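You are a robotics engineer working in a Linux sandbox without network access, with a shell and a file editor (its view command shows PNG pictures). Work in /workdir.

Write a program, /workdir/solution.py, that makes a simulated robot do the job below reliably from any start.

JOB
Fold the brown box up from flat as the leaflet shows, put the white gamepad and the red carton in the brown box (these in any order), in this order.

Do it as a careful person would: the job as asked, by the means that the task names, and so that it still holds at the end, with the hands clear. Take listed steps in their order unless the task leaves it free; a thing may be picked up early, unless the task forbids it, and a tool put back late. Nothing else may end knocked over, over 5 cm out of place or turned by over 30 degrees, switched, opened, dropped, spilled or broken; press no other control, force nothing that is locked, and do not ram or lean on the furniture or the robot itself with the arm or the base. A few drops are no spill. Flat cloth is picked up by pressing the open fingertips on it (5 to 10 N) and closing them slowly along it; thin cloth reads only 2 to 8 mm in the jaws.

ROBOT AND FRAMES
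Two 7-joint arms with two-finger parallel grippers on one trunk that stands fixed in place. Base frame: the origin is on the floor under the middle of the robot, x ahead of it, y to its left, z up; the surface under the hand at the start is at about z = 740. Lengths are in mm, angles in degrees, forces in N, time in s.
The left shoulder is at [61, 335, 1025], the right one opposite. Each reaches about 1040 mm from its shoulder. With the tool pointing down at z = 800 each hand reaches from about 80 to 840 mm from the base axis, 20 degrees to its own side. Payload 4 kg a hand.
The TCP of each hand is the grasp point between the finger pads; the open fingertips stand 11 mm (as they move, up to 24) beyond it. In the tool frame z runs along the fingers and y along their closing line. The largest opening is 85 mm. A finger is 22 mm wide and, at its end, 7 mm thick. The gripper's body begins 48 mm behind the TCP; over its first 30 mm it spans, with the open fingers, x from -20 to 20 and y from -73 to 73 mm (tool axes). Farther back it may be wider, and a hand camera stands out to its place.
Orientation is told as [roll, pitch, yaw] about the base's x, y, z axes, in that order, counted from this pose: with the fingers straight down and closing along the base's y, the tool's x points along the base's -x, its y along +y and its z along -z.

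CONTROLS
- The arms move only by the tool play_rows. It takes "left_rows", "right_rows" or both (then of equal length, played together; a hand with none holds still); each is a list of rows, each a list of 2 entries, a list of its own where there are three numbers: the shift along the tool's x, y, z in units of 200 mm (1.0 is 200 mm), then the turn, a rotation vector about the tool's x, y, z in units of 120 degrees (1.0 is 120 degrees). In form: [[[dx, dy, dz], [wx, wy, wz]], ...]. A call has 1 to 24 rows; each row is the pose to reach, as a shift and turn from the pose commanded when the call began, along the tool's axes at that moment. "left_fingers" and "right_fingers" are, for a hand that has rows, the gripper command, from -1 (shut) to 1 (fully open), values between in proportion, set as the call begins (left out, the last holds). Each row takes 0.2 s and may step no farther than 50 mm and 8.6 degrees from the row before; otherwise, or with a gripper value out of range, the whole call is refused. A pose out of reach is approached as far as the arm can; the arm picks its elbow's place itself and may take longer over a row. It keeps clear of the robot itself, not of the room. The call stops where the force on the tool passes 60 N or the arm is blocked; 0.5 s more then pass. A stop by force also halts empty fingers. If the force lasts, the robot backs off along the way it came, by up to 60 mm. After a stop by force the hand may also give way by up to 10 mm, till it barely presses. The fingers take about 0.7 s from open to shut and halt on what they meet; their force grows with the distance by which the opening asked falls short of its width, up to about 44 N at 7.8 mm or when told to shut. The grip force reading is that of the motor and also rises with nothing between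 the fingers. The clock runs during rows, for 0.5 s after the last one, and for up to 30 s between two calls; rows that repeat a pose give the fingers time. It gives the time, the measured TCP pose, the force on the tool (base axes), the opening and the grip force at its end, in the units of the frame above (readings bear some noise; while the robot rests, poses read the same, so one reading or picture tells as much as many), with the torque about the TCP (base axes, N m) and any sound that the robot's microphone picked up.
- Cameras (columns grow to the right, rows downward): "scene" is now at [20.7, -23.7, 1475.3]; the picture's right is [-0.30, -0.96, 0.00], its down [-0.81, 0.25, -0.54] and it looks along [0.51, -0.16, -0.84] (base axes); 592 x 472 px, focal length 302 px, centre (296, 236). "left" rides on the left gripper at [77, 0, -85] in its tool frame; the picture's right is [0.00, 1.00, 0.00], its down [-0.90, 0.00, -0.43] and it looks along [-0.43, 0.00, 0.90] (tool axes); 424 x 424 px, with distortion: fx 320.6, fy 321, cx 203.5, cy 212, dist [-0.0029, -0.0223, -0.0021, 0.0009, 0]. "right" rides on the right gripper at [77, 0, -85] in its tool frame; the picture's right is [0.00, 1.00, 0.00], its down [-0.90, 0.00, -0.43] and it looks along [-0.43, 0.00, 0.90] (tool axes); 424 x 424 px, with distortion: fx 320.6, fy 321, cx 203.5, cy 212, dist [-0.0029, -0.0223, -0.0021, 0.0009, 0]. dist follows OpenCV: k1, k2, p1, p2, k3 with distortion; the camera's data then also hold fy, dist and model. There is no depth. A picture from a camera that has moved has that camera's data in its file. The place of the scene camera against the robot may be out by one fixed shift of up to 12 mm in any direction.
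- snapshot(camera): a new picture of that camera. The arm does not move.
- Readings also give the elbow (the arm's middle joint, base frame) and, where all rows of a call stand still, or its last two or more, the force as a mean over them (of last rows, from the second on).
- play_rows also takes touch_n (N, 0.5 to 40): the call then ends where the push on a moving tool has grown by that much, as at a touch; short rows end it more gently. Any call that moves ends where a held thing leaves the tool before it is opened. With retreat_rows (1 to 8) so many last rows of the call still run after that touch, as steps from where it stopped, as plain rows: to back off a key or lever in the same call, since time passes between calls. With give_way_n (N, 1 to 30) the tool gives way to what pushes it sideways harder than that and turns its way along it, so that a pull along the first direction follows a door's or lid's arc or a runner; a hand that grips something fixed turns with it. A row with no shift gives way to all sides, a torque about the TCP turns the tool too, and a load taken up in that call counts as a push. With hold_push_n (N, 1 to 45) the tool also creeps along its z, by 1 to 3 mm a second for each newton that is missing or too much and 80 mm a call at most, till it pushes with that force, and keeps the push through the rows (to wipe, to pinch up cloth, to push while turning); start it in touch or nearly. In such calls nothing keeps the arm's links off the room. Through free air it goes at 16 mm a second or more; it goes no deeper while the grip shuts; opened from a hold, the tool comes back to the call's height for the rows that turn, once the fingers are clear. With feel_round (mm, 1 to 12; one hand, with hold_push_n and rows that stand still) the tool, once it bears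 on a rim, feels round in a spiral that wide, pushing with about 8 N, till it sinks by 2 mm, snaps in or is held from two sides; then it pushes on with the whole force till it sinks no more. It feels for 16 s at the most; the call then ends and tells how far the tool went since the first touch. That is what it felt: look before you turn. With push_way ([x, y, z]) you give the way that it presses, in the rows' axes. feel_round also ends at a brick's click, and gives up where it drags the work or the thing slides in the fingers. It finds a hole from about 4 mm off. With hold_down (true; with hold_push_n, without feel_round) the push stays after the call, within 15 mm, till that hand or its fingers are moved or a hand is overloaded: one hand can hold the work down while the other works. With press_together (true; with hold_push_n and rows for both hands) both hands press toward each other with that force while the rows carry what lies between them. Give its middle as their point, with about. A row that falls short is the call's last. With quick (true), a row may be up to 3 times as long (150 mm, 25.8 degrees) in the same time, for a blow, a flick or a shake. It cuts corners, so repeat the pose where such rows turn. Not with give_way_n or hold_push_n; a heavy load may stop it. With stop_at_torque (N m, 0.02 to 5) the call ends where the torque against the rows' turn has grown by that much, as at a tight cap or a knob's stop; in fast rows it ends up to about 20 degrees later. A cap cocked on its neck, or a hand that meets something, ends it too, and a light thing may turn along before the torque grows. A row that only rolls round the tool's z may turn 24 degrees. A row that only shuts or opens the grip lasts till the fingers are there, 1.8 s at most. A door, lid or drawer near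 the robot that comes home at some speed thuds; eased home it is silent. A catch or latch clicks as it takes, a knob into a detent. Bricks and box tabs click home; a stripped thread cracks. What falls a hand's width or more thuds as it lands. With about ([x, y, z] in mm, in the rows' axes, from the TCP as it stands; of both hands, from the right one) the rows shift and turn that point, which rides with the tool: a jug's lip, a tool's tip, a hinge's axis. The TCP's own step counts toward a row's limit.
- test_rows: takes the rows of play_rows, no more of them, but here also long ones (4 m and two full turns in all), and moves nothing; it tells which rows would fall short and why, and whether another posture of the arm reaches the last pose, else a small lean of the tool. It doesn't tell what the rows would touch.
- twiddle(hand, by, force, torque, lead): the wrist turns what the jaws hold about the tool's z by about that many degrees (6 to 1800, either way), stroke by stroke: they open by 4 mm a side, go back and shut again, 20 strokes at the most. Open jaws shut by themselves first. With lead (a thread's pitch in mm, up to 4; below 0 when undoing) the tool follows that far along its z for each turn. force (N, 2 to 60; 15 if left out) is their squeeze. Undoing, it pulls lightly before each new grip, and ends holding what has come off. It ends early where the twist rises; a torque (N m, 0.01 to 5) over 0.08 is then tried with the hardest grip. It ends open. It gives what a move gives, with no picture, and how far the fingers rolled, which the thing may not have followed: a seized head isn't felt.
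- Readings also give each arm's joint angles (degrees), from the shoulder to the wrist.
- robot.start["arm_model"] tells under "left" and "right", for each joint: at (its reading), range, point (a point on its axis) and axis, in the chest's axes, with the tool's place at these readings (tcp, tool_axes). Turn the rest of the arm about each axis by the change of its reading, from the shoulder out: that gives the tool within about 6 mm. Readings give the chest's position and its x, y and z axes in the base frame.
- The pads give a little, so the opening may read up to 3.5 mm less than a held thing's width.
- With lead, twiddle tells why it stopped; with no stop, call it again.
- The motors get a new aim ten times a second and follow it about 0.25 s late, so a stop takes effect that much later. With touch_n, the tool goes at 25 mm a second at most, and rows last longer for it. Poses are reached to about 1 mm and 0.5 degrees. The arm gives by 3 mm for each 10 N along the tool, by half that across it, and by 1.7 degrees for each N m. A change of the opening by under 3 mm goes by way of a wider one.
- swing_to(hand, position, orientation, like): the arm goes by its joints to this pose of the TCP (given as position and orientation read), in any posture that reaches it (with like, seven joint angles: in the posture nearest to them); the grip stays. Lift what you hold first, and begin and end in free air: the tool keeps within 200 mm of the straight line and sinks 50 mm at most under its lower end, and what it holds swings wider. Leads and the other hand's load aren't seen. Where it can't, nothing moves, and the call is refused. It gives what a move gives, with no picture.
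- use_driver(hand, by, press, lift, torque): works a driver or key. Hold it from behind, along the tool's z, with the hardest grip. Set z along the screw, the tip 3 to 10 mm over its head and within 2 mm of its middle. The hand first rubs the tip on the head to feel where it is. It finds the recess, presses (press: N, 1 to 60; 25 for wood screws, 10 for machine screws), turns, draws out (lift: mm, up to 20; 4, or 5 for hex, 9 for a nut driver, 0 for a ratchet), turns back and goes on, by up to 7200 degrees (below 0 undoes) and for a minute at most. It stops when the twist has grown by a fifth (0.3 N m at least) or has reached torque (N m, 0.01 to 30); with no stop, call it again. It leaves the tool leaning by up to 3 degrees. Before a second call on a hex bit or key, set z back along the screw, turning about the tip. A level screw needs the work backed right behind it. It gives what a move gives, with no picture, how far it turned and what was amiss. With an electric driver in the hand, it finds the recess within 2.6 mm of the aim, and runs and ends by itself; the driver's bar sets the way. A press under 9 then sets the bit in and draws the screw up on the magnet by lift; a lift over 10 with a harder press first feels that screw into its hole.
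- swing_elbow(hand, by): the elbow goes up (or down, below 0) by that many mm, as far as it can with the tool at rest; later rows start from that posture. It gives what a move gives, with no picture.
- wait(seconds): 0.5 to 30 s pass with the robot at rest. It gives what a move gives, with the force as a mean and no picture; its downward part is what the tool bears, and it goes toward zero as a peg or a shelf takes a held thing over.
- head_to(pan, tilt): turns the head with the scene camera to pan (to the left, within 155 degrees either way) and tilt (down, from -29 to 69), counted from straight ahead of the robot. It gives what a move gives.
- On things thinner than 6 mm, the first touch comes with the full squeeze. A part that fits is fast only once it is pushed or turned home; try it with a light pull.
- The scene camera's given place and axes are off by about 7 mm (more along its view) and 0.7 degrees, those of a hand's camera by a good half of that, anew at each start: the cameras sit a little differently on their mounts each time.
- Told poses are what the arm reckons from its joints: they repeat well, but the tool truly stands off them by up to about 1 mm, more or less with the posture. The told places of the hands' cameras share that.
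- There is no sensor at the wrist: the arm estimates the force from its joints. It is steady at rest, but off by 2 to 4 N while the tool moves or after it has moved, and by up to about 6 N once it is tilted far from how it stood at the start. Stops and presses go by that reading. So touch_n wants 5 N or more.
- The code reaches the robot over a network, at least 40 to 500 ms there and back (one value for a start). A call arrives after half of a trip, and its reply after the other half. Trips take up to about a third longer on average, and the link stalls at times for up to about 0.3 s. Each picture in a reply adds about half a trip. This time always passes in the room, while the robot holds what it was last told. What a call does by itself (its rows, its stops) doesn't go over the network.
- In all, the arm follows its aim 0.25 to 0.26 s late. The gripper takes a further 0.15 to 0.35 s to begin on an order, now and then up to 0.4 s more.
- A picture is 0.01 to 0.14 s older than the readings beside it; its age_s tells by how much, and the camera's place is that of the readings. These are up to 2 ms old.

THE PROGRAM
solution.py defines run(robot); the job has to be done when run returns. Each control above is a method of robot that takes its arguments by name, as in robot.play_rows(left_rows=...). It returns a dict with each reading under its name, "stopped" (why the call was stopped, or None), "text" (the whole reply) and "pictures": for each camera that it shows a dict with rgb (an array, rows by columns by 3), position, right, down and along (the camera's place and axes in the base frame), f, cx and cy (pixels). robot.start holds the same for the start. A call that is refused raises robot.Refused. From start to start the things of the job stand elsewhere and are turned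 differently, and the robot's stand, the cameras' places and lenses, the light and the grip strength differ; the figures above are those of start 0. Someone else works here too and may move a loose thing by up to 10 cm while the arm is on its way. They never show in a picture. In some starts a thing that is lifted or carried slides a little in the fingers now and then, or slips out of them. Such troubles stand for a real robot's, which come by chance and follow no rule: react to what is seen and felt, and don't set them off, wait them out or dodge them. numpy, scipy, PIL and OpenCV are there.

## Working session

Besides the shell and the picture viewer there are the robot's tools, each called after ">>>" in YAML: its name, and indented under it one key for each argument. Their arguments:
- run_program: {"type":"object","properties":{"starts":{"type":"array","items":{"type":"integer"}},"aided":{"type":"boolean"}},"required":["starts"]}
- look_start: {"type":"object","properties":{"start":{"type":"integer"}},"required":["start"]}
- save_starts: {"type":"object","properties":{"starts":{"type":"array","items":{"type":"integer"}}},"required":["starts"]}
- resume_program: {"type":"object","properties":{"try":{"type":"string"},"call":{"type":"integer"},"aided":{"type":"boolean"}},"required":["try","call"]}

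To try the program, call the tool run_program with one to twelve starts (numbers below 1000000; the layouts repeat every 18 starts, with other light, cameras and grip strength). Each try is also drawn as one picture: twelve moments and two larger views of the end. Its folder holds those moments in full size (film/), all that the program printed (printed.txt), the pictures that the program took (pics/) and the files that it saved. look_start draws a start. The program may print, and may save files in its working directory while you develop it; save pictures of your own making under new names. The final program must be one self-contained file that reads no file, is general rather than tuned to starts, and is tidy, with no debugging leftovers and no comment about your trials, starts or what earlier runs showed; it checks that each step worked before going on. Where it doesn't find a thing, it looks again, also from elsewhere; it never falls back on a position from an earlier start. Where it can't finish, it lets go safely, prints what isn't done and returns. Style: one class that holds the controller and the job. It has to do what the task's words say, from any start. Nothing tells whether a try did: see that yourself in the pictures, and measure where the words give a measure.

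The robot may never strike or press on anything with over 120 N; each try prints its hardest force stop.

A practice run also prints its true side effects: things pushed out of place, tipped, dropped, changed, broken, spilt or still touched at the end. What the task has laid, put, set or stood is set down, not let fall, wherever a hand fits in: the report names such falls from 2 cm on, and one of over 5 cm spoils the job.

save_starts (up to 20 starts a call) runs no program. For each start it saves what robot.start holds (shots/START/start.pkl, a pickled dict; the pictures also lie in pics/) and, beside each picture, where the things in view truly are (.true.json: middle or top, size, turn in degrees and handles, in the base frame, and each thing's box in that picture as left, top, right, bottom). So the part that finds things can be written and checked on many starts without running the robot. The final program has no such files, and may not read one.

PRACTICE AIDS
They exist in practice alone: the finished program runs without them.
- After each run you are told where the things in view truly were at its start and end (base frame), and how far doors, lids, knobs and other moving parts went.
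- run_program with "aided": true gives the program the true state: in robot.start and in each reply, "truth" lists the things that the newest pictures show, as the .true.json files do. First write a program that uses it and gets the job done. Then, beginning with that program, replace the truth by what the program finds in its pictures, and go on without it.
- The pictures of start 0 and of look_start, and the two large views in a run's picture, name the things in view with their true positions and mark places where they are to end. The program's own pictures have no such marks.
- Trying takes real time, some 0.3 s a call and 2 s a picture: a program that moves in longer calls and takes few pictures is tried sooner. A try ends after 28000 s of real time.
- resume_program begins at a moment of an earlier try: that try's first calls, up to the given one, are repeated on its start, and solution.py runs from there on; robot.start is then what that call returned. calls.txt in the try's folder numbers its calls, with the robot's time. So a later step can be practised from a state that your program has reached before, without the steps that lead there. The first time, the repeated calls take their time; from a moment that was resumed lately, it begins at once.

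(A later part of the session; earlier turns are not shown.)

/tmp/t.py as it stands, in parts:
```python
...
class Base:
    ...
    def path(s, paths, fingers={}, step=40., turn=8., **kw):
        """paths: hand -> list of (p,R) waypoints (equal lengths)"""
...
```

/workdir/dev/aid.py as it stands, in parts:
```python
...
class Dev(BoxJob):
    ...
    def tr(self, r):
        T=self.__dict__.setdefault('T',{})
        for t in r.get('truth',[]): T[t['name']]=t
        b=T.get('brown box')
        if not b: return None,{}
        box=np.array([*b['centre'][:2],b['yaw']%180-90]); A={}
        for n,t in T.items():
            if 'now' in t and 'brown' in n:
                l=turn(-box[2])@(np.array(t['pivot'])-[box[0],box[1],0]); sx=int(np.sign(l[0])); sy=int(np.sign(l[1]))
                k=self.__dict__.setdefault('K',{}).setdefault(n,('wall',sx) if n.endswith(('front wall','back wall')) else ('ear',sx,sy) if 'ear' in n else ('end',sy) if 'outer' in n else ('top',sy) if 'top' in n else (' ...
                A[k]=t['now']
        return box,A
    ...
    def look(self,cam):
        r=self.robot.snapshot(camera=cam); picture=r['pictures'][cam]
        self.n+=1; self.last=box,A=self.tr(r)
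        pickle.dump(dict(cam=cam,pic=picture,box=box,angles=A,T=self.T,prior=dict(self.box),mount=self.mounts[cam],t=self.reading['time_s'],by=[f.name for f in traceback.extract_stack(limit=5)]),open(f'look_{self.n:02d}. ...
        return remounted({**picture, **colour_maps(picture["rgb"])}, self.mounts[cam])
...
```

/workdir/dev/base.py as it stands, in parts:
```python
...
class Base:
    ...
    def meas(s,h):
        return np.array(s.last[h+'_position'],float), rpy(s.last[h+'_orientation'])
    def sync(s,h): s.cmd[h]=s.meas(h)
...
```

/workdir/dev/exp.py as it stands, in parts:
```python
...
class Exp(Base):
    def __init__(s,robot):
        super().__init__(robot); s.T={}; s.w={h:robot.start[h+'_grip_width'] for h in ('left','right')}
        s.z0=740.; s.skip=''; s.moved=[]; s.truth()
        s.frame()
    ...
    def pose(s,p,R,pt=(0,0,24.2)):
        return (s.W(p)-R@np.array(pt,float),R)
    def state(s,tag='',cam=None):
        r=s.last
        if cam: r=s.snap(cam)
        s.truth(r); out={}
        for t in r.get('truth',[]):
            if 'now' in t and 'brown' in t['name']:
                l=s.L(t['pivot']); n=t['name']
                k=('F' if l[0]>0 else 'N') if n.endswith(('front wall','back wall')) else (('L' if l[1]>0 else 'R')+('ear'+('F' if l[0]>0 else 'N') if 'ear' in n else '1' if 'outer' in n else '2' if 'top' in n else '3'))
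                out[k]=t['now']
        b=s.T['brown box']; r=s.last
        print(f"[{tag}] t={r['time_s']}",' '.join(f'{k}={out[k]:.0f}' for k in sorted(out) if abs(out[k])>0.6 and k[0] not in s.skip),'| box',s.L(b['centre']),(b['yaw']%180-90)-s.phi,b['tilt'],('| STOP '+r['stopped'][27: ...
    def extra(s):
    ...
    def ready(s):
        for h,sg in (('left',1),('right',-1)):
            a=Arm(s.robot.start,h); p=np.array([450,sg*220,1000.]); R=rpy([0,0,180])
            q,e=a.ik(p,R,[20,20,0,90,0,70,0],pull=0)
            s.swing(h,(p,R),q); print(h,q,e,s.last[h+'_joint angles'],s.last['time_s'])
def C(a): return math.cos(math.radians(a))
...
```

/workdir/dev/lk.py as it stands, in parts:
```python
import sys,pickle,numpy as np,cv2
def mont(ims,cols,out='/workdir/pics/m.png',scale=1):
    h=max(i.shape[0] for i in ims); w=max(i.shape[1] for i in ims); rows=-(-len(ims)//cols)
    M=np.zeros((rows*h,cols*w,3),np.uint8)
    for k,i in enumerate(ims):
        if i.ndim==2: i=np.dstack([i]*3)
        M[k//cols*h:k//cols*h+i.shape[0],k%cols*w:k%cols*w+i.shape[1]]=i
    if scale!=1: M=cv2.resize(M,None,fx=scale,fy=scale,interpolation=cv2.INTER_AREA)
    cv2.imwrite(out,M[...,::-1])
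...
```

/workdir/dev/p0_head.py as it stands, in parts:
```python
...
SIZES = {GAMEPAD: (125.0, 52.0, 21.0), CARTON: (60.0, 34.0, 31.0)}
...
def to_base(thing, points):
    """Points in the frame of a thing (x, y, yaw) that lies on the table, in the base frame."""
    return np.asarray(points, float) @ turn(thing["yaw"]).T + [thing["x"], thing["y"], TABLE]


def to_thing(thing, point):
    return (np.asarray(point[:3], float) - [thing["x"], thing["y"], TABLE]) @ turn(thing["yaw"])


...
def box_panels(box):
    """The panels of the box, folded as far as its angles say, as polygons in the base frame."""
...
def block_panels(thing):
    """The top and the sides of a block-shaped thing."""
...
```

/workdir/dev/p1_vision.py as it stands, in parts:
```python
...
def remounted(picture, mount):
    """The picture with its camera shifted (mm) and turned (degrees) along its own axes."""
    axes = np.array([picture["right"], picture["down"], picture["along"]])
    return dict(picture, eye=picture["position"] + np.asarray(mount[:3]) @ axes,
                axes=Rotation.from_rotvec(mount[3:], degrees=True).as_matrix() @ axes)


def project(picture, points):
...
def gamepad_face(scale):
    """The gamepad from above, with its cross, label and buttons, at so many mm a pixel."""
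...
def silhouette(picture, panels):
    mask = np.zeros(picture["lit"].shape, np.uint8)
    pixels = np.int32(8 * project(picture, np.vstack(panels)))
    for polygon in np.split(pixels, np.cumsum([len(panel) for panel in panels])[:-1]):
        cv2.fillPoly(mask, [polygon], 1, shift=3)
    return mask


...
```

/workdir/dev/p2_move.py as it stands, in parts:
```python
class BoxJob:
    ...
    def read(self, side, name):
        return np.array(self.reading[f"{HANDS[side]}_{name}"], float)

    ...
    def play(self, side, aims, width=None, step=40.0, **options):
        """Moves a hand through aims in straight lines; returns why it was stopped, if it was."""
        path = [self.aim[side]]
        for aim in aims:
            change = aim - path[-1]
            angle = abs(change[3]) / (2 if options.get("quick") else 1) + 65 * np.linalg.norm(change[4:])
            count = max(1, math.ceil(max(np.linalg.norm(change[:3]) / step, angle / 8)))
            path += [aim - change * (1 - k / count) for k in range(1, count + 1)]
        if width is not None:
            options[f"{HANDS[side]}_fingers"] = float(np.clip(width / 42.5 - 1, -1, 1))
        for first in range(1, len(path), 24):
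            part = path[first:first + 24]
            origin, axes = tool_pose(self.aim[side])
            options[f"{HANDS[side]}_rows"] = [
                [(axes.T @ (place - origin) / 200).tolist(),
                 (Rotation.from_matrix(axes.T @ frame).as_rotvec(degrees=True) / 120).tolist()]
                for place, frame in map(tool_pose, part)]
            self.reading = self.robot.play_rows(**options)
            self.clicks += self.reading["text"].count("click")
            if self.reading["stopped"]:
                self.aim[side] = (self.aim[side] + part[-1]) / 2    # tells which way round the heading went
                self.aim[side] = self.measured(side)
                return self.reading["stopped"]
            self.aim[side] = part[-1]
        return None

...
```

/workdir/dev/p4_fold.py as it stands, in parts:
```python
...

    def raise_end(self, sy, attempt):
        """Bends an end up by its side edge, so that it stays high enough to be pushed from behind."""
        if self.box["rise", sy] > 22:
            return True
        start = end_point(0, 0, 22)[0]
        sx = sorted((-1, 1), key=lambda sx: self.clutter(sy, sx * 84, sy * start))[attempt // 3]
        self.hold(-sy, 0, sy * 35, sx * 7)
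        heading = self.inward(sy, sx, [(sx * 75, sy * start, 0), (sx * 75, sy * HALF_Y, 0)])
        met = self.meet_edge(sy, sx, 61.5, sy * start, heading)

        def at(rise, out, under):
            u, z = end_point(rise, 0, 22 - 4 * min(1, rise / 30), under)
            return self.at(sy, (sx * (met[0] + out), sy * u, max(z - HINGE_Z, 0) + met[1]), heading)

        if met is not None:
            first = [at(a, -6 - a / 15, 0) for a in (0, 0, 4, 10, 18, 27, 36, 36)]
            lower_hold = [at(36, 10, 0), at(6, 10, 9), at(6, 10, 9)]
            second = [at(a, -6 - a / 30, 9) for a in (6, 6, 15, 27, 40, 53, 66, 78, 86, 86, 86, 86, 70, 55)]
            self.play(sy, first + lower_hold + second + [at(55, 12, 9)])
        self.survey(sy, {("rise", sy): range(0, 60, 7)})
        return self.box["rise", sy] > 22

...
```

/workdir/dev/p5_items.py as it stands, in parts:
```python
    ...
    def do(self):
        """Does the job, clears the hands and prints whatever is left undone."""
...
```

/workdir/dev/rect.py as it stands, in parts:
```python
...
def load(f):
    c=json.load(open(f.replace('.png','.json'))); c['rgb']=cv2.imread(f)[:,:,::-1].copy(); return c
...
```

```bash
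cd /workdir; cat > dev/mock.py <<'E'
import sys,pickle,json,glob,os,numpy as np,cv2,traceback
from scipy.spatial.transform import Rotation as Ro
sys.path.insert(0,'/workdir'); import solution as S
os.makedirs('/tmp/mock',exist_ok=True); os.chdir('/tmp/mock')
class Fake:
    class Refused(Exception): pass
    def __init__(s,n):
        s.start=pickle.load(open(f'/workdir/shots/{n}/start.pkl','rb')); s.t=0; s.calls=0
        T={}
        for f in glob.glob(f'/workdir/shots/{n}/pics/*.true.json'):
            d=json.load(open(f)); T.update({t['name']:t for t in (d if isinstance(d,list) else d['things'])})
        s.pose={k:dict(x=T[k]['centre'][0],y=T[k]['centre'][1],yaw=T[k]['yaw'],size=S.SIZES.get(k)) for k in ('brown box',*S.SIZES)}
        s.pose['brown box']['yaw']=s.pose['brown box']['yaw']%180-90
        s.P={h:np.array(s.start[h+'_position']) for h in('left','right')}; s.R={h:np.diag([-1.,1,-1]) for h in s.P}; s.w={h:85. for h in s.P}; s.held=None
    def rep(s,stopped=None):
        s.calls+=1; s.t+=.9; r=dict(stopped=stopped,text='left click',time_s=s.t)
        for h in s.P:
            P=s.P[h].copy(); low=max(742.5-(P+24.2*s.R[h][:,2])[2],0)*(s.w[h]<5); P[2]+=low
            r.update({h+'_position':P,h+'_orientation':Ro.from_matrix(s.R[h]@np.diag([-1.,1,-1])).as_euler('xyz',degrees=True),h+'_contact_force':[0,0,low*1.7],h+'_grip_width':s.w[h],h+'_elbow':[0,0,0],h+'_joint angles':[0]*7})
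        return r
    def play_rows(s,**k):
        h='left' if 'left_rows' in k else 'right'; P,R=s.P[h].copy(),s.R[h].copy(); q=3 if k.get('quick') else 1; assert len(k[h+'_rows'])<=24
        if h+'_fingers' in k:
            w=(k[h+'_fingers']+1)*42.5
            if h=='right':
                s.held=None
                for n,ww in ((S.GAMEPAD,52),(S.CARTON,60)):
                    if np.hypot(s.pose[n]['x']-P[0],s.pose[n]['y']-P[1])<10 and P[2]<800 and w<ww: w=ww; s.held=n
            s.w[h]=w
        for d,w in k[h+'_rows']:
            p=P+R@np.array(d)*200; r=R@Ro.from_rotvec(np.array(w)*120,degrees=True).as_matrix()
            assert np.linalg.norm(p-s.P[h])<=50*q and np.degrees(Ro.from_matrix(s.R[h].T@r).magnitude())<=8.6*q,'step'
            if s.held and h=='right': s.pose[s.held].update(x=p[0],y=p[1],yaw=s.pose[s.held]['yaw']+Ro.from_matrix(r@s.R[h].T).as_rotvec(degrees=True)[2])
            s.P[h],s.R[h]=p,r; s.t+=.2
        return s.rep('touch' if k.get('touch_n')==5 else None)
    def swing_to(s,hand,position,orientation,like): s.P[hand]=np.array(position); s.R[hand]=np.diag([1.,-1,-1]); s.t+=6; return s.rep()
    def wait(s,seconds): s.t+=seconds; return s.rep()
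    def head_to(s,**k): return s.rep()
    def snapshot(s,camera):
        p=dict(s.start['pictures'][camera])
        if camera!='scene':
            R=s.R[camera]; p.update(position=s.P[camera]+R@[77,0,-85],right=R@[0,1,0],down=R@[-.903,0,-.43],along=R@[-.43,0,.903])
        else: p.update(position=np.array([20,0,1475.]),right=np.array([0,-1,0.]),down=np.array([-.819,0,-.574]),along=np.array([.574,0,-.819]))
        q=S.remounted(p,np.zeros(6)); im=np.full(p['rgb'].shape,180,np.uint8); q['lit']=im[...,0]
        b={**s.job.box,**s.pose['brown box']}
        st=[f.name for f in traceback.extract_stack()]
        if 'raise_end' in st and 'hold' not in st: b['rise',1 if camera=='left' else -1]=35
        im[S.silhouette(q,S.box_panels(b))>0]=(170,135,90)
        g=s.pose[S.GAMEPAD]; H=cv2.getPerspectiveTransform(np.float32([[0,0],[132,0],[132,60],[0,60]]),np.float32(S.project(q,S.to_base(g,[(-66,-30,22),(66,-30,22),(66,30,22),(-66,30,22)]))))
        if np.abs(S.project(q,S.to_base(g,(0,0,22)))-220).max()<300: cv2.warpPerspective(np.uint8(S.gamepad_face(1)*180),H,im.shape[1::-1],im,borderMode=cv2.BORDER_TRANSPARENT)
        im[S.silhouette(q,S.block_panels(s.pose[S.CARTON]))>0]=(180,50,50)
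        p['rgb']=im; s.t+=.4; return {'pictures':{camera:p}}
ea=S.ear_angle; S.ear_angle=lambda *a:(ea(*a),92.)[1]
for n in map(int,sys.argv[1:]):
    r=Fake(n); j=getattr(S,'Dev',S.BoxJob)(r); r.job=j; out=sys.stdout; sys.stdout=open(f'log{n}.txt','w')
    try: j.do()
    except Exception: traceback.print_exc()
    sys.stdout.close(); sys.stdout=out; print(n,j.folded,{k:S.to_thing(j.box,[v['x'],v['y'],740]).round()[:2].tolist() for k,v in j.packed.items()},round(r.t),r.calls,open(f'log{n}.txt').read().split('\n')[-2][:70])
E
python3 dev/mock.py 2 13 9 4; grep "STEP\|Stopped" /tmp/mock/log2.txt
```

```text
2 False {} 339 114 Not done: the brown box is not folded up; the white gamepad is not in 
13 False {} 332 112 Not done: the brown box is not folded up; the white gamepad is not in 
9 False {} 416 148 Not done: the brown box is not folded up; the white gamepad is not in 
4 False {} 422 150 Not done: the brown box is not folded up; the white gamepad is not in 
STEP fold_wall (-1, 0) True t71
STEP fold_wall (1, 0) True t125
STEP fold_ear (1, -1, 0) True t157
STEP fold_ear (-1, -1, 0) True t173
STEP fold_ear (1, 1, 0) True t211
STEP fold_ear (-1, 1, 0) True t227
STEP square_wall (1, 1, 0) True t240
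STEP square_wall (-1, 1, 0) True t249
Stopped: the box can't be held down
```

```bash
cd /workdir; sed -n '/square_wall (-1/,$p' /tmp/mock/log2.txt | head -24 | cut -c1-150
```

```text
STEP square_wall (-1, 1, 0) True t249
252 let_go r [  0.  -42.   14.5] e0.0 F[0. 0. 0.] w0.0 q7 0 el0  
254 travel:press r [ 0. 35. 13.] e0.0 F[0. 0. 0.] w0.0 q7 0 el0  
256 press r [ 0.  35.   2.5] e15.5 F[ 0.   0.  26.4] w0.0 q7 0 el0  
258 press r [-4.1 35.   2.5] e24.7 F[ 0.  0. 42.] w0.0 q7 0 el0  
259 press r [-8.2 35.   2.5] e24.7 F[ 0.  0. 42.] w0.0 q7 0 el0  
260 press r [-8.2 35.   2.5] e24.7 F[ 0.  0. 42.] w0.0 q7 0 el0  
  LOOK 18 l t260 s1.00  est F88 N88 L[91 91] R[92 92]  
262 let_go r [-8.2 35.  14.5] e0.0 F[0. 0. 0.] w0.0 q7 0 el0  
267 travel:withdraw r [ -35. -110.  220.] e0.0 F[0. 0. 0.] w0.0 q7 0 el0  
270 travel:press r [ 0. 35. 13.] e0.0 F[0. 0. 0.] w0.0 q7 0 el0  
273 press r [ 0.  35.   2.5] e15.5 F[ 0.   0.  26.4] w0.0 q7 0 el0  
274 press r [-4.1 35.   2.5] e24.7 F[ 0.  0. 42.] w0.0 q7 0 el0  
276 press r [-8.2 35.   2.5] e24.7 F[ 0.  0. 42.] w0.0 q7 0 el0  
277 press r [-8.2 35.   2.5] e24.7 F[ 0.  0. 42.] w0.0 q7 0 el0  
  LOOK 19 l t277 s1.00  est F88 N88 L[90 91] R[92 92]  
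279 let_go r [-8.2 35.  14.5] e0.0 F[0. 0. 0.] w0.0 q7 0 el0  
283 travel:withdraw r [ -35. -110.  220.] e0.0 F[0. 0. 0.] w0.0 q7 0 el0  
287 travel:press r [ 0. 35. 13.] e0.0 F[0. 0. 0.] w0.0 q7 0 el0  
289 press r [ 0.  35.   2.5] e15.5 F[ 0.   0.  26.4] w0.0 q7 0 el0  
291 press r [-4.1 35.   2.5] e24.7 F[ 0.  0. 42.] w0.0 q7 0 el0  
292 press r [-8.2 35.   2.5] e24.7 F[ 0.  0. 42.] w0.0 q7 0 el0  
294 press r [-8.2 35.   2.5] e24.7 F[ 0.  0. 42.] w0.0 q7 0 el0  
  LOOK 20 l t294 s1.00  est F88 N88 L[90 90] R[92 92]  
```

```bash
cd /workdir; python3 - <<'E'
p='dev/mock.py'; s=open(p).read()
s=s.replace("P[2]+=low\n","P[2]+=low\n            pin=s.__dict__.setdefault('pin',{})\n            if low>8: P[:2]=pin.setdefault(h,P[:2].copy())\n            else: pin.pop(h,0)\n").replace("[0,0,low*1.7]","(P-s.P[h])*1.7")
open(p,'w').write(s)
E
python3 dev/mock.py 2 13 9 4; grep "STEP\|Stopped" /tmp/mock/log2.txt | tail -7;  grep "STEP\|Stopped" /tmp/mock/log9.txt | head -4
```

```text
2 True {'white gamepad': [-1.0, 24.0], 'red carton': [-0.0, -69.0]} 483 170 Done: the box is folded up and both things lie in it.
13 True {'white gamepad': [0.0, 23.0], 'red carton': [0.0, -71.0]} 476 168 Done: the box is folded up and both things lie in it.
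9 True {'white gamepad': [1.0, 23.0], 'red carton': [0.0, -68.0]} 475 168 Done: the box is folded up and both things lie in it.
4 True {'white gamepad': [0.0, 25.0], 'red carton': [1.0, -67.0]} 487 171 Done: the box is folded up and both things lie in it.
STEP square_wall (-1, 1, 0) True t249
STEP raise_end (1, 0) True t279
STEP lock_end (1, 0) True t324
STEP raise_end (-1, 0) True t362
STEP lock_end (-1, 0) True t407
STEP put_in ('white gamepad', 0) True t448
STEP put_in ('red carton', 0) True t478
STEP fold_wall (-1, 0) True t71
STEP fold_wall (1, 0) True t118
STEP fold_ear (1, -1, 0) True t150
STEP fold_ear (-1, -1, 0) True t166
```

>>> run_program:
  starts: [22,23,25,27,29,30,31,34]
  aided: true

```text
start 22: the program ran to its end; ended at 930 s after 414 calls; force stops 0; side effects: pressed on wallx- with the arm or base; picture: runs/029_start22/film.png
truly, at the start (base frame, mm): brown box middle [626.0, 17.0, 741.0], turned 81.0 degrees; white gamepad middle [726.0, -367.0, 752.0], turned 55.0 degrees; brown box inside top [622.0, 17.0, 743.0], turned 81.0 degrees; red carton middle [562.0, -404.0, 755.0], turned -145.0 degrees; brown box back wall middle [529.0, 32.0, 741.0], turned to 0.0 degrees (shut 90.0, open 0.0); brown box right back ear middle [551.0, 165.0, 741.0], turned to 0.0 degrees (shut 90.0, open 0.0); brown box left back ear middle [509.0, -102.0, 741.0], turned to 0.0 degrees (shut 90.0, open 0.0); brown box right outer wall middle [647.0, 155.0, 741.0], turned to 0.0 degrees (shut 90.0, open 0.0); brown box left outer wall middle [604.0, -122.0, 741.0], turned to 0.0 degrees (shut 90.0, open 0.0); brown box right wall top middle [652.0, 189.0, 741.0], turned to 0.0 degrees (shut 90.0, open 0.0); brown box left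 wall top middle [599.0, -156.0, 741.0], turned to 0.0 degrees (shut 90.0, open 0.0); brown box left inner wall middle [594.0, -190.0, 741.0], turned to 0.0 degrees (shut 90.0, open 0.0); brown box right inner wall middle [657.0, 223.0, 741.0], turned to 0.0 degrees (shut 90.0, open 0.0); red tube cap middle [605.0, 291.0, 750.0], turned 90.0 degrees; brown box front wall middle [723.0, 2.0, 741.0], turned to 0.0 degrees (shut 90.0, open 0.0); brown box right front ear middle [742.0, 135.0, 741.0], turned to 0.0 degrees (shut 90.0, open 0.0)
truly, at the end (base frame, mm): brown box middle [641.0, 32.0, 741.0], turned 82.0 degrees; white gamepad middle [642.0, 32.0, 755.0], turned 82.0 degrees; brown box inside top [637.0, 33.0, 743.0], turned 82.0 degrees; red carton middle [565.0, -400.0, 755.0], turned -145.0 degrees; swab tube middle [605.0, 354.0, 780.0], turned -90.0 degrees; red tube cap middle [605.0, 291.0, 750.0], turned 90.0 degrees; blue spray cap middle [605.0, 417.0, 753.0], turned 90.0 degrees; dusting brush middle [605.0, 480.0, 777.0], turned -90.0 degrees; brown box right wall top middle [661.0, 178.0, 794.0], turned to 50.8 degrees (shut 90.0, open 0.0); brown box right inner wall middle [657.0, 147.0, 804.0], turned to 65.3 degrees (shut 90.0, open 0.0); brown box right outer wall middle [658.0, 159.0, 766.0], turned to 51.3 degrees (shut 90.0, open 0.0); brown box left wall top middle [627.0, -72.0, 805.0], turned to 85.1 degrees (shut 90.0, open 0.0); pocket spray middle [605.0, 543.0, 783.0], turned -90.0 degrees; brown box left outer wall middle [627.0, -75.0, 773.0], turned to 89.6 degrees (shut 90.0, open 0.0); brown box back wall middle [576.0, 41.0, 773.0], turned to 90.7 degrees (shut 90.0, open 0.0); brown box left inner wall middle [627.0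, -68.0, 774.0], turned to 94.3 degrees (shut 90.0, open 0.0)
truly, parts that move: brown box back wall turns from 90 (shut) to 0 (open) degrees: 0 at the start, 0 to 145.9 on the way, 90.7 at the end; brown box right back ear turns from 90 (shut) to 0 (open) degrees: 0 at the start, -26.3 to 159.4 on the way, 89.1 at the end; brown box left back ear turns from 90 (shut) to 0 (open) degrees: 0 at the start, -26.3 to 159.8 on the way, 89.6 at the end; brown box right outer wall turns from 90 (shut) to 0 (open) degrees: 0 at the start, 0 to 90.5 on the way, 51.3 at the end; brown box left outer wall turns from 90 (shut) to 0 (open) degrees: 0 at the start, 0 to 90.1 on the way, 89.6 at the end; brown box right wall top turns from 90 (shut) to 0 (open) degrees: 0 at the start, -3.6 to 99.1 on the way, 50.8 at the end; brown box left wall top turns from 90 (shut) to 0 (open) degrees: 0 at the start, -3.1 to 98 on the way, 85.1 at the end; brown box left inner wall turns from 90 (shut) to 0 (open) degrees: 0 at the start, -4.9 to 108 on the way, 94.3 at the end
True ['white gamepad']

start 23: the program ran to its end; ended at 209 s after 72 calls; force stops 0; side effects: none; picture: runs/029_start23/film.png
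truly, at the start (base frame, mm): brown box middle [398.0, -155.0, 741.0], turned 75.0 degrees; white gamepad middle [537.0, -367.0, 752.0], turned -12.0 degrees; brown box inside top [394.0, -154.0, 743.0], turned 75.0 degrees; red carton middle [562.0, -179.0, 755.0], turned -9.0 degrees; brown box left inner wall middle [345.0, -358.0, 741.0], turned to 0.0 degrees (shut 90.0, open 0.0); brown box left wall top middle [354.0, -324.0, 741.0], turned to 0.0 degrees (shut 90.0, open 0.0); brown box right back ear middle [339.0, 0.0, 741.0], turned to 0.0 degrees (shut 90.0, open 0.0); brown box right outer wall middle [434.0, -20.0, 741.0], turned to 0.0 degrees (shut 90.0, open 0.0); brown box left back ear middle [270.0, -261.0, 741.0], turned to 0.0 degrees (shut 90.0, open 0.0); brown box right wall top middle [442.0, 14.0, 741.0], turned to 0.0 degrees (shut 90.0, open 0.0); brown box left outer wall middle [363.0, -291.0, 741.0], turned to 0.0 degrees (shut 90.0, open 0.0); brown box right inner wall middle [451.0, 47.0, 741.0], turned to 0.0 degrees (shut 90.0, open 0.0); brown box back wall middle [303.0, -130.0, 741.0], turned to 0.0 degrees (shut 90.0, open 0.0); brown box right front ear middle [526.0, -49.0, 741.0], turned to 0.0 degrees (shut 90.0, open 0.0); brown box left front ear middle [458.0, -310.0, 741.0], turned to 0.0 degrees (shut 90.0, open 0.0); brown box front wall middle [493.0, -180.0, 741.0], turned to 0.0 degrees (shut 90.0, open 0.0)
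truly, at the end (base frame, mm): brown box middle [402.0, -162.0, 741.0], turned 75.0 degrees; white gamepad middle [537.0, -367.0, 752.0], turned -12.0 degrees; brown box inside top [398.0, -161.0, 743.0], turned 75.0 degrees; red carton middle [562.0, -179.0, 755.0], turned -9.0 degrees; brown box left front ear middle [443.0, -310.0, 772.0], turned to -24.6 degrees (shut 90.0, open 0.0); brown box front wall middle [466.0, -179.0, 773.0], turned to 90.0 degrees (shut 90.0, open 0.0); swab tube middle [305.0, 354.0, 780.0], turned -90.0 degrees; black tray middle [470.0, 425.0, 754.0], turned -90.0 degrees; brown box left outer wall middle [364.0, -297.0, 742.0], turned to 0.0 degrees (shut 90.0, open 0.0); brown box left back ear middle [292.0, -270.0, 771.0], turned to -17.6 degrees (shut 90.0, open 0.0); brown box left wall top middle [355.0, -330.0, 742.0], turned to -0.0 degrees (shut 90.0, open 0.0); brown box left inner wall middle [346.0, -363.0, 742.0], turned to -0.0 degrees (shut 90.0, open 0.0); red tube cap middle [305.0, 291.0, 750.0], turned 90.0 degrees; brown box back wall middle [337.0, -144.0, 773.0], turned to 88.2 degrees (shut 90.0, open 0.0); blue spray cap middle [305.0, 417.0, 753.0], turned 90.0 degrees; dusting brush middle [305.0, 480.0, 777.0], turned -90.0 degrees
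truly, parts that move: brown box left inner wall turns from 90 (shut) to 0 (open) degrees: 0 at the start, 0 to 0 on the way, -0 at the end; brown box left wall top turns from 90 (shut) to 0 (open) degrees: 0 at the start, 0 to 0 on the way, -0 at the end; brown box right back ear turns from 90 (shut) to 0 (open) degrees: 0 at the start, -36.5 to 0.1 on the way, -17.6 at the end; brown box right outer wall turns from 90 (shut) to 0 (open) degrees: 0 at the start, 0 to 0 on the way, 0 at the end; brown box left back ear turns from 90 (shut) to 0 (open) degrees: 0 at the start, -36.5 to 0.1 on the way, -17.6 at the end; brown box right wall top turns from 90 (shut) to 0 (open) degrees: 0 at the start, 0 to 0 on the way, -0 at the end; brown box left outer wall turns from 90 (shut) to 0 (open) degrees: 0 at the start, 0 to 0 on the way, 0 at the end; brown box right inner wall turns from 90 (shut) to 0 (open) degrees: 0 at the start, 0 to 0 on the way, -0 at the end
False []

start 25: the program ran to its end; ended at 549 s after 214 calls; force stops 0; side effects: none; picture: runs/029_start25/film.png
truly, at the start (base frame, mm): brown box middle [529.0, -48.0, 741.0], turned 88.0 degrees; white gamepad middle [458.0, -380.0, 752.0], turned 139.0 degrees; brown box inside top [525.0, -48.0, 743.0], turned 88.0 degrees; red carton middle [585.0, -379.0, 755.0], turned 45.0 degrees; brown box back wall middle [431.0, -45.0, 741.0], turned to 0.0 degrees (shut 90.0, open 0.0); brown box right back ear middle [437.0, 90.0, 741.0], turned to 0.0 degrees (shut 90.0, open 0.0); brown box left back ear middle [427.0, -179.0, 741.0], turned to 0.0 degrees (shut 90.0, open 0.0); brown box right outer wall middle [534.0, 91.0, 741.0], turned to 0.0 degrees (shut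 90.0, open 0.0); brown box right wall top middle [536.0, 126.0, 741.0], turned to 0.0 degrees (shut 90.0, open 0.0); brown box left outer wall middle [523.0, -188.0, 741.0], turned to 0.0 degrees (shut 90.0, open 0.0); brown box right inner wall middle [537.0, 161.0, 741.0], turned to 0.0 degrees (shut 90.0, open 0.0); brown box front wall middle [627.0, -52.0, 741.0], turned to 0.0 degrees (shut 90.0, open 0.0); brown box left wall top middle [522.0, -223.0, 741.0], turned to 0.0 degrees (shut 90.0, open 0.0); brown box right front ear middle [631.0, 83.0, 741.0], turned to 0.0 degrees (shut 90.0, open 0.0); brown box left inner wall middle [520.0, -257.0, 741.0], turned to 0.0 degrees (shut 90.0, open 0.0); red tube cap middle [405.0, 291.0, 750.0], turned 90.0 degrees
truly, at the end (base frame, mm): brown box middle [536.0, -51.0, 741.0], turned 87.0 degrees; white gamepad middle [537.0, -30.0, 755.0], turned 87.0 degrees; brown box inside top [532.0, -50.0, 743.0], turned 87.0 degrees; red carton middle [530.0, -124.0, 758.0], turned -3.0 degrees; swab tube middle [405.0, 354.0, 780.0], turned -90.0 degrees; red tube cap middle [405.0, 291.0, 750.0], turned 90.0 degrees; brown box left wall top middle [530.0, -156.0, 804.0], turned to 90.7 degrees (shut 90.0, open 0.0); blue spray cap middle [405.0, 417.0, 753.0], turned 90.0 degrees; dusting brush middle [405.0, 480.0, 777.0], turned -90.0 degrees; brown box left outer wall middle [530.0, -159.0, 773.0], turned to 89.5 degrees (shut 90.0, open 0.0); brown box left inner wall middle [530.0, -152.0, 773.0], turned to 88.7 degrees (shut 90.0, open 0.0); black tray middle [570.0, 425.0, 754.0], turned -90.0 degrees; pocket spray middle [405.0, 543.0, 783.0], turned -90.0 degrees; brown box right wall top middle [542.0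, 55.0, 805.0], turned to 86.9 degrees (shut 90.0, open 0.0); brown box back wall middle [468.0, -46.0, 773.0], turned to 87.3 degrees (shut 90.0, open 0.0); brown box right outer wall middle [543.0, 58.0, 773.0], turned to 89.5 degrees (shut 90.0, open 0.0)
truly, parts that move: brown box back wall turns from 90 (shut) to 0 (open) degrees: 0 at the start, 0 to 146.8 on the way, 87.3 at the end; brown box right back ear turns from 90 (shut) to 0 (open) degrees: 0 at the start, -27.9 to 160.2 on the way, 89.6 at the end; brown box left back ear turns from 90 (shut) to 0 (open) degrees: 0 at the start, -27.9 to 160.4 on the way, 89.6 at the end; brown box right outer wall turns from 90 (shut) to 0 (open) degrees: 0 at the start, 0 to 90.4 on the way, 89.5 at the end; brown box right wall top turns from 90 (shut) to 0 (open) degrees: 0 at the start, -1.7 to 98.8 on the way, 86.9 at the end; brown box left outer wall turns from 90 (shut) to 0 (open) degrees: 0 at the start, 0 to 90.4 on the way, 89.5 at the end; brown box right inner wall turns from 90 (shut) to 0 (open) degrees: 0 at the start, -3.3 to 109.6 on the way, 92.5 at the end; brown box front wall turns from 90 (shut) to 0 (open) degrees: 0 at the start, 0 to 146.2 on the way, 87.1 at the end
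True ['white gamepad', 'red carton']

start 27: the program ran to its end; ended at 698 s after 307 calls; force stops 0; side effects: none; picture: runs/029_start27/film.png
truly, at the start (base frame, mm): brown box middle [637.0, -93.0, 741.0], turned 107.0 degrees; white gamepad middle [572.0, -384.0, 752.0], turned -7.0 degrees; brown box inside top [633.0, -95.0, 743.0], turned 107.0 degrees; red carton middle [711.0, -429.0, 755.0], turned -27.0 degrees; brown box right back ear middle [504.0, 6.0, 741.0], turned to 0.0 degrees (shut 90.0, open 0.0); brown box right wall top middle [585.0, 73.0, 741.0], turned to 0.0 degrees (shut 90.0, open 0.0); brown box right outer wall middle [595.0, 40.0, 741.0], turned to 0.0 degrees (shut 90.0, open 0.0); brown box right inner wall middle [574.0, 106.0, 741.0], turned to 0.0 degrees (shut 90.0, open 0.0); brown box back wall middle [543.0, -123.0, 741.0], turned to 0.0 degrees (shut 90.0, open 0.0); red tube cap middle [505.0, 241.0, 750.0], turned 90.0 degrees; brown box left back ear middle [585.0, -251.0, 741.0], turned to 0.0 degrees (shut 90.0, open 0.0); brown box right front ear middle [689.0, 64.0, 741.0], turned to 0.0 degrees (shut 90.0, open 0.0); swab tube middle [505.0, 304.0, 780.0], turned -90.0 degrees; brown box front wall middle [731.0, -64.0, 741.0], turned to 0.0 degrees (shut 90.0, open 0.0); brown box left wall top middle [690.0, -260.0, 741.0], turned to 0.0 degrees (shut 90.0, open 0.0); brown box left inner wall middle [700.0, -293.0, 741.0], turned to 0.0 degrees (shut 90.0, open 0.0)
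truly, at the end (base frame, mm): brown box middle [661.0, -99.0, 741.0], turned 109.0 degrees; white gamepad middle [655.0, -77.0, 755.0], turned -71.0 degrees; brown box inside top [657.0, -100.0, 743.0], turned 109.0 degrees; red carton middle [685.0, -166.0, 758.0], turned 19.0 degrees; swab tube middle [505.0, 304.0, 780.0], turned -90.0 degrees; blue spray cap middle [505.0, 367.0, 753.0], turned 90.0 degrees; dusting brush middle [505.0, 430.0, 777.0], turned -90.0 degrees; red tube cap middle [505.0, 241.0, 750.0], turned 90.0 degrees; pocket spray middle [505.0, 493.0, 783.0], turned -90.0 degrees; brown box left back ear middle [661.0, -210.0, 771.0], turned to 89.6 degrees (shut 90.0, open 0.0); brown box back wall middle [598.0, -120.0, 773.0], turned to 90.6 degrees (shut 90.0, open 0.0); brown box left wall top middle [695.0, -198.0, 804.0], turned to 92.6 degrees (shut 90.0, open 0.0); black tray middle [670.0, 375.0, 754.0], turned -90.0 degrees; brown box left inner wall middle [694.0, -195.0, 773.0], turned to 86.8 degrees (shut 90.0, open 0.0); brown box right wall top middle [627.0, 1.0, 805.0], turned to 88.0 degrees (shut 90.0, open 0.0); brown box right outer wall middle [626.0, 4.0, 773.0], turned to 89.6 degrees (shut 90.0, open 0.0)
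truly, parts that move: brown box right back ear turns from 90 (shut) to 0 (open) degrees: 0 at the start, -24.2 to 160.6 on the way, 89.6 at the end; brown box right wall top turns from 90 (shut) to 0 (open) degrees: 0 at the start, -0.7 to 99.1 on the way, 88 at the end; brown box right outer wall turns from 90 (shut) to 0 (open) degrees: 0 at the start, 0 to 90.5 on the way, 89.6 at the end; brown box right inner wall turns from 90 (shut) to 0 (open) degrees: 0 at the start, -2.3 to 109.5 on the way, 91.3 at the end; brown box back wall turns from 90 (shut) to 0 (open) degrees: 0 at the start, 0 to 145.1 on the way, 90.6 at the end; brown box left back ear turns from 90 (shut) to 0 (open) degrees: 0 at the start, -24.2 to 160.3 on the way, 89.6 at the end; brown box right front ear turns from 90 (shut) to 0 (open) degrees: 0 at the start, -20.8 to 157.8 on the way, 89.6 at the end; brown box front wall turns from 90 (shut) to 0 (open) degrees: 0 at the start, 0 to 143.9 on the way, 90.8 at the end
True ['white gamepad', 'red carton']

start 29: the program ran to its end; ended at 1272 s after 468 calls; force stops 0; side effects: none; picture: runs/029_start29/film.png
truly, at the start (base frame, mm): brown box middle [614.0, -88.0, 741.0], turned -100.0 degrees; white gamepad middle [493.0, -480.0, 752.0], turned 165.0 degrees; brown box inside top [618.0, -89.0, 743.0], turned -100.0 degrees; red carton middle [623.0, -443.0, 755.0], turned -127.0 degrees; pocket spray middle [455.0, 443.0, 783.0], turned -90.0 degrees; dusting brush middle [455.0, 380.0, 777.0], turned -90.0 degrees; blue spray cap middle [455.0, 317.0, 753.0], turned 90.0 degrees; swab tube middle [455.0, 254.0, 780.0], turned -90.0 degrees; black tray middle [620.0, 325.0, 754.0], turned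 -90.0 degrees; brown box right front ear middle [495.0, -203.0, 741.0], turned to 0.0 degrees (shut 90.0, open 0.0); red tube cap middle [455.0, 191.0, 750.0], turned 90.0 degrees; brown box right inner wall middle [576.0, -294.0, 741.0], turned to 0.0 degrees (shut 90.0, open 0.0); brown box right wall top middle [582.0, -260.0, 741.0], turned to 0.0 degrees (shut 90.0, open 0.0); care kit leaflet middle [869.0, 315.0, 873.0], turned -90.0 degrees; brown box right outer wall middle [589.0, -226.0, 741.0], turned to 0.0 degrees (shut 90.0, open 0.0)
truly, at the end (base frame, mm): brown box middle [633.0, -83.0, 741.0], turned -96.0 degrees; white gamepad middle [635.0, -82.0, 755.0], turned 83.0 degrees; brown box inside top [637.0, -84.0, 743.0], turned -96.0 degrees; red carton middle [624.0, -444.0, 755.0], turned -134.0 degrees; swab tube middle [455.0, 254.0, 780.0], turned -90.0 degrees; dusting brush middle [455.0, 380.0, 777.0], turned -90.0 degrees; blue spray cap middle [455.0, 317.0, 753.0], turned 90.0 degrees; pocket spray middle [455.0, 443.0, 783.0], turned -90.0 degrees; red tube cap middle [455.0, 191.0, 750.0], turned 90.0 degrees; brown box right wall top middle [623.0, -188.0, 806.0], turned to 70.0 degrees (shut 90.0, open 0.0); black tray middle [620.0, 325.0, 754.0], turned -90.0 degrees; brown box right outer wall middle [622.0, -191.0, 773.0], turned to 89.6 degrees (shut 90.0, open 0.0); brown box right inner wall middle [623.0, -182.0, 776.0], turned to 105.7 degrees (shut 90.0, open 0.0); brown box front wall middle [568.0, -76.0, 773.0], turned to 90.5 degrees (shut 90.0, open 0.0); brown box left wall top middle [648.0, 63.0, 794.0], turned to 51.1 degrees (shut 90.0, open 0.0); brown box left inner wall middle [645.0, 32.0, 804.0], turned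 to 64.7 degrees (shut 90.0, open 0.0)
truly, parts that move: brown box right front ear turns from 90 (shut) to 0 (open) degrees: 0 at the start, -27.9 to 164.1 on the way, 89.6 at the end; brown box right inner wall turns from 90 (shut) to 0 (open) degrees: 0 at the start, -1.2 to 109.7 on the way, 105.7 at the end; brown box right wall top turns from 90 (shut) to 0 (open) degrees: 0 at the start, 0 to 99.5 on the way, 70 at the end; brown box right outer wall turns from 90 (shut) to 0 (open) degrees: 0 at the start, 0 to 90.5 on the way, 89.6 at the end; brown box left front ear turns from 90 (shut) to 0 (open) degrees: 0 at the start, -27.9 to 161.3 on the way, 89.3 at the end; brown box left inner wall turns from 90 (shut) to 0 (open) degrees: 0 at the start, -8.2 to 108.5 on the way, 64.7 at the end; brown box left wall top turns from 90 (shut) to 0 (open) degrees: 0 at the start, -6 to 99.7 on the way, 51.1 at the end; brown box left outer wall turns from 90 (shut) to 0 (open) degrees: 0 at the start, 0 to 90.4 on the way, 51.3 at the end
True ['white gamepad']

start 30: the program ran to its end; ended at 519 s after 245 calls; force stops 0; side effects: none; picture: runs/029_start30/film.png
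truly, at the start (base frame, mm): brown box middle [480.0, 6.0, 741.0], turned 142.0 degrees; white gamepad middle [447.0, -415.0, 752.0], turned -28.0 degrees; brown box inside top [478.0, 3.0, 743.0], turned 142.0 degrees; red carton middle [468.0, -309.0, 755.0], turned -79.0 degrees; brown box right outer wall middle [370.0, 92.0, 741.0], turned to 0.0 degrees (shut 90.0, open 0.0); brown box right back ear middle [315.0, 12.0, 741.0], turned to 0.0 degrees (shut 90.0, open 0.0); brown box right wall top middle [342.0, 113.0, 741.0], turned to 0.0 degrees (shut 90.0, open 0.0); brown box back wall middle [420.0, -72.0, 741.0], turned to 0.0 degrees (shut 90.0, open 0.0); brown box right inner wall middle [315.0, 134.0, 741.0], turned to 0.0 degrees (shut 90.0, open 0.0); brown box right front ear middle [434.0, 165.0, 741.0], turned to 0.0 degrees (shut 90.0, open 0.0); brown box front wall middle [541.0, 83.0, 741.0], turned to 0.0 degrees (shut 90.0, open 0.0); brown box left back ear middle [527.0, -153.0, 741.0], turned to 0.0 degrees (shut 90.0, open 0.0); brown box left outer wall middle [591.0, -80.0, 741.0], turned to 0.0 degrees (shut 90.0, open 0.0); red tube cap middle [405.0, 291.0, 750.0], turned 90.0 degrees; brown box left front ear middle [646.0, -1.0, 741.0], turned to 0.0 degrees (shut 90.0, open 0.0); brown box left wall top middle [618.0, -102.0, 741.0], turned to 0.0 degrees (shut 90.0, open 0.0)
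truly, at the end (base frame, mm): brown box middle [485.0, 8.0, 741.0], turned 145.0 degrees; white gamepad middle [467.0, 19.0, 755.0], turned -35.0 degrees; brown box inside top [483.0, 4.0, 743.0], turned 145.0 degrees; red carton middle [545.0, -36.0, 758.0], turned -125.0 degrees; swab tube middle [405.0, 354.0, 780.0], turned -90.0 degrees; red tube cap middle [405.0, 291.0, 750.0], turned 90.0 degrees; blue spray cap middle [405.0, 417.0, 753.0], turned 90.0 degrees; dusting brush middle [405.0, 480.0, 777.0], turned -90.0 degrees; black tray middle [570.0, 425.0, 754.0], turned -90.0 degrees; brown box right wall top middle [399.0, 68.0, 804.0], turned to 93.7 degrees (shut 90.0, open 0.0); pocket spray middle [405.0, 543.0, 783.0], turned -90.0 degrees; brown box right outer wall middle [396.0, 70.0, 773.0], turned to 89.6 degrees (shut 90.0, open 0.0); brown box right inner wall middle [402.0, 66.0, 773.0], turned to 85.6 degrees (shut 90.0, open 0.0); brown box left back ear middle [550.0, -84.0, 773.0], turned to 89.6 degrees (shut 90.0, open 0.0); brown box left wall top middle [572.0, -53.0, 805.0], turned to 84.4 degrees (shut 90.0, open 0.0); brown box front wall middle [524.0, 62.0, 773.0], turned to 89.9 degrees (shut 90.0, open 0.0)
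truly, parts that move: brown box right outer wall turns from 90 (shut) to 0 (open) degrees: 0 at the start, 0 to 90.4 on the way, 89.6 at the end; brown box right back ear turns from 90 (shut) to 0 (open) degrees: 0 at the start, -27.9 to 162.4 on the way, 89.6 at the end; brown box right wall top turns from 90 (shut) to 0 (open) degrees: 0 at the start, -0.1 to 99 on the way, 93.7 at the end; brown box back wall turns from 90 (shut) to 0 (open) degrees: 0 at the start, 0 to 147 on the way, 87.5 at the end; brown box right inner wall turns from 90 (shut) to 0 (open) degrees: 0 at the start, -1.2 to 109.1 on the way, 85.6 at the end; brown box right front ear turns from 90 (shut) to 0 (open) degrees: 0 at the start, -44.8 to 159 on the way, 89.6 at the end; brown box front wall turns from 90 (shut) to 0 (open) degrees: 0 at the start, 0 to 151.1 on the way, 89.9 at the end; brown box left back ear turns from 90 (shut) to 0 (open) degrees: 0 at the start, -27.9 to 161.7 on the way, 89.6 at the end
True ['white gamepad']

start 31: the program ran to its end; ended at 572 s after 249 calls; force stops 0; side effects: pressed on wallx- with the arm or base; picture: runs/029_start31/film.png
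truly, at the start (base frame, mm): brown box middle [355.0, -5.0, 741.0], turned -54.0 degrees; white gamepad middle [533.0, -343.0, 752.0], turned -149.0 degrees; brown box inside top [358.0, -2.0, 743.0], turned -54.0 degrees; red carton middle [288.0, -321.0, 755.0], turned -147.0 degrees; brown box back wall middle [434.0, 53.0, 741.0], turned to 0.0 degrees (shut 90.0, open 0.0); brown box right inner wall middle [477.0, -174.0, 741.0], turned to 0.0 degrees (shut 90.0, open 0.0); brown box front wall middle [275.0, -62.0, 741.0], turned to 0.0 degrees (shut 90.0, open 0.0); brown box right outer wall middle [437.0, -118.0, 741.0], turned to 0.0 degrees (shut 90.0, open 0.0); brown box right wall top middle [457.0, -146.0, 741.0], turned to 0.0 degrees (shut 90.0, open 0.0); brown box left outer wall middle [273.0, 109.0, 741.0], turned to 0.0 degrees (shut 90.0, open 0.0); brown box right back ear middle [512.0, -57.0, 741.0], turned to 0.0 degrees (shut 90.0, open 0.0); brown box left back ear middle [354.0, 161.0, 741.0], turned to 0.0 degrees (shut 90.0, open 0.0); brown box right front ear middle [355.0, -171.0, 741.0], turned to 0.0 degrees (shut 90.0, open 0.0); brown box left wall top middle [252.0, 137.0, 741.0], turned to 0.0 degrees (shut 90.0, open 0.0); brown box left front ear middle [197.0, 48.0, 741.0], turned to 0.0 degrees (shut 90.0, open 0.0); brown box left inner wall middle [232.0, 165.0, 741.0], turned to 0.0 degrees (shut 90.0, open 0.0)
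truly, at the end (base frame, mm): brown box middle [358.0, -2.0, 741.0], turned -51.0 degrees; white gamepad middle [344.0, 14.0, 755.0], turned 129.0 degrees; brown box inside top [361.0, 1.0, 743.0], turned -51.0 degrees; red carton middle [288.0, -321.0, 755.0], turned -147.0 degrees; swab tube middle [305.0, 354.0, 780.0], turned -90.0 degrees; black tray middle [470.0, 425.0, 754.0], turned -90.0 degrees; red tube cap middle [305.0, 291.0, 750.0], turned 90.0 degrees; brown box right wall top middle [423.0, -84.0, 804.0], turned to 92.3 degrees (shut 90.0, open 0.0); blue spray cap middle [305.0, 417.0, 753.0], turned 90.0 degrees; dusting brush middle [305.0, 480.0, 777.0], turned -90.0 degrees; brown box right outer wall middle [425.0, -87.0, 773.0], turned to 89.6 degrees (shut 90.0, open 0.0); brown box right inner wall middle [421.0, -81.0, 773.0], turned to 87.0 degrees (shut 90.0, open 0.0); brown box left wall top middle [292.0, 80.0, 804.0], turned to 93.4 degrees (shut 90.0, open 0.0); care kit leaflet middle [719.0, 415.0, 873.0], turned -90.0 degrees; pocket spray middle [305.0, 543.0, 783.0], turned -90.0 degrees; brown box back wall middle [410.0, 40.0, 773.0], turned to 89.9 degrees (shut 90.0, open 0.0)
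truly, parts that move: brown box back wall turns from 90 (shut) to 0 (open) degrees: 0 at the start, 0 to 150.8 on the way, 89.9 at the end; brown box right inner wall turns from 90 (shut) to 0 (open) degrees: 0 at the start, -3.2 to 110 on the way, 87 at the end; brown box front wall turns from 90 (shut) to 0 (open) degrees: 0 at the start, 0 to 151.5 on the way, 90.4 at the end; brown box right outer wall turns from 90 (shut) to 0 (open) degrees: 0 at the start, 0 to 90.4 on the way, 89.6 at the end; brown box right wall top turns from 90 (shut) to 0 (open) degrees: 0 at the start, -1.8 to 99.6 on the way, 92.3 at the end; brown box left outer wall turns from 90 (shut) to 0 (open) degrees: 0 at the start, 0 to 90.5 on the way, 89.6 at the end; brown box right back ear turns from 90 (shut) to 0 (open) degrees: 0 at the start, -43.9 to 161 on the way, 89.6 at the end; brown box left back ear turns from 90 (shut) to 0 (open) degrees: 0 at the start, -43.9 to 160.7 on the way, 89.6 at the end
True ['white gamepad']

start 34: the program ran to its end; ended at 766 s after 313 calls; force stops 0; side effects: pressed on wallx- with the arm or base; picture: runs/029_start34/film.png
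truly, at the start (base frame, mm): brown box middle [459.0, -66.0, 741.0], turned -108.0 degrees; white gamepad middle [443.0, -351.0, 752.0], turned -21.0 degrees; brown box inside top [463.0, -67.0, 743.0], turned -108.0 degrees; red carton middle [596.0, -336.0, 755.0], turned 15.0 degrees; brown box left front ear middle [410.0, 92.0, 741.0], turned to 0.0 degrees (shut 90.0, open 0.0); brown box front wall middle [366.0, -35.0, 741.0], turned to 0.0 degrees (shut 90.0, open 0.0); brown box left outer wall middle [503.0, 67.0, 741.0], turned to 0.0 degrees (shut 90.0, open 0.0); brown box left wall top middle [514.0, 100.0, 741.0], turned to 0.0 degrees (shut 90.0, open 0.0); brown box right inner wall middle [394.0, -265.0, 741.0], turned to 0.0 degrees (shut 90.0, open 0.0); brown box right back ear middle [509.0, -224.0, 741.0], turned to 0.0 degrees (shut 90.0, open 0.0); brown box left inner wall middle [525.0, 133.0, 741.0], turned to 0.0 degrees (shut 90.0, open 0.0); brown box right wall top middle [405.0, -232.0, 741.0], turned to 0.0 degrees (shut 90.0, open 0.0); brown box right outer wall middle [416.0, -199.0, 741.0], turned to 0.0 degrees (shut 90.0, open 0.0); brown box right front ear middle [325.0, -164.0, 741.0], turned to 0.0 degrees (shut 90.0, open 0.0); brown box left back ear middle [594.0, 32.0, 741.0], turned to 0.0 degrees (shut 90.0, open 0.0); brown box back wall middle [553.0, -97.0, 741.0], turned to 0.0 degrees (shut 90.0, open 0.0)
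truly, at the end (base frame, mm): brown box middle [464.0, -69.0, 741.0], turned -109.0 degrees; white gamepad middle [443.0, -351.0, 752.0], turned -21.0 degrees; brown box inside top [468.0, -71.0, 743.0], turned -109.0 degrees; red carton middle [596.0, -336.0, 755.0], turned 15.0 degrees; brown box right inner wall middle [426.0, -182.0, 810.0], turned to 47.4 degrees (shut 90.0, open 0.0); brown box right wall top middle [417.0, -209.0, 793.0], turned to 57.0 degrees (shut 90.0, open 0.0); brown box right back ear middle [464.0, -181.0, 771.0], turned to 89.3 degrees (shut 90.0, open 0.0); brown box right front ear middle [396.0, -158.0, 771.0], turned to 88.1 degrees (shut 90.0, open 0.0); brown box right outer wall middle [423.0, -191.0, 766.0], turned to 49.9 degrees (shut 90.0, open 0.0); brown box back wall middle [526.0, -90.0, 773.0], turned to 91.1 degrees (shut 90.0, open 0.0); swab tube middle [355.0, 354.0, 780.0], turned -90.0 degrees; brown box front wall middle [402.0, -48.0, 773.0], turned to 91.1 degrees (shut 90.0, open 0.0); red tube cap middle [355.0, 291.0, 750.0], turned 90.0 degrees; black tray middle [520.0, 425.0, 754.0], turned -90.0 degrees; brown box left wall top middle [498.0, 30.0, 804.0], turned to 92.6 degrees (shut 90.0, open 0.0); blue spray cap middle [355.0, 417.0, 753.0], turned 90.0 degrees
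truly, parts that move: brown box left front ear turns from 90 (shut) to 0 (open) degrees: 0 at the start, -41.4 to 159.7 on the way, 89.6 at the end; brown box front wall turns from 90 (shut) to 0 (open) degrees: 0 at the start, 0 to 150.1 on the way, 91.1 at the end; brown box left outer wall turns from 90 (shut) to 0 (open) degrees: 0 at the start, 0 to 90.5 on the way, 89.6 at the end; brown box left wall top turns from 90 (shut) to 0 (open) degrees: 0 at the start, -3.8 to 99.6 on the way, 92.6 at the end; brown box right inner wall turns from 90 (shut) to 0 (open) degrees: 0 at the start, -4.1 to 92.8 on the way, 47.4 at the end; brown box right back ear turns from 90 (shut) to 0 (open) degrees: 0 at the start, -27.9 to 160.3 on the way, 89.3 at the end; brown box left inner wall turns from 90 (shut) to 0 (open) degrees: 0 at the start, -5.5 to 109.6 on the way, 86.8 at the end; brown box right wall top turns from 90 (shut) to 0 (open) degrees: 0 at the start, -2.3 to 99.3 on the way, 57 at the end
True []
```

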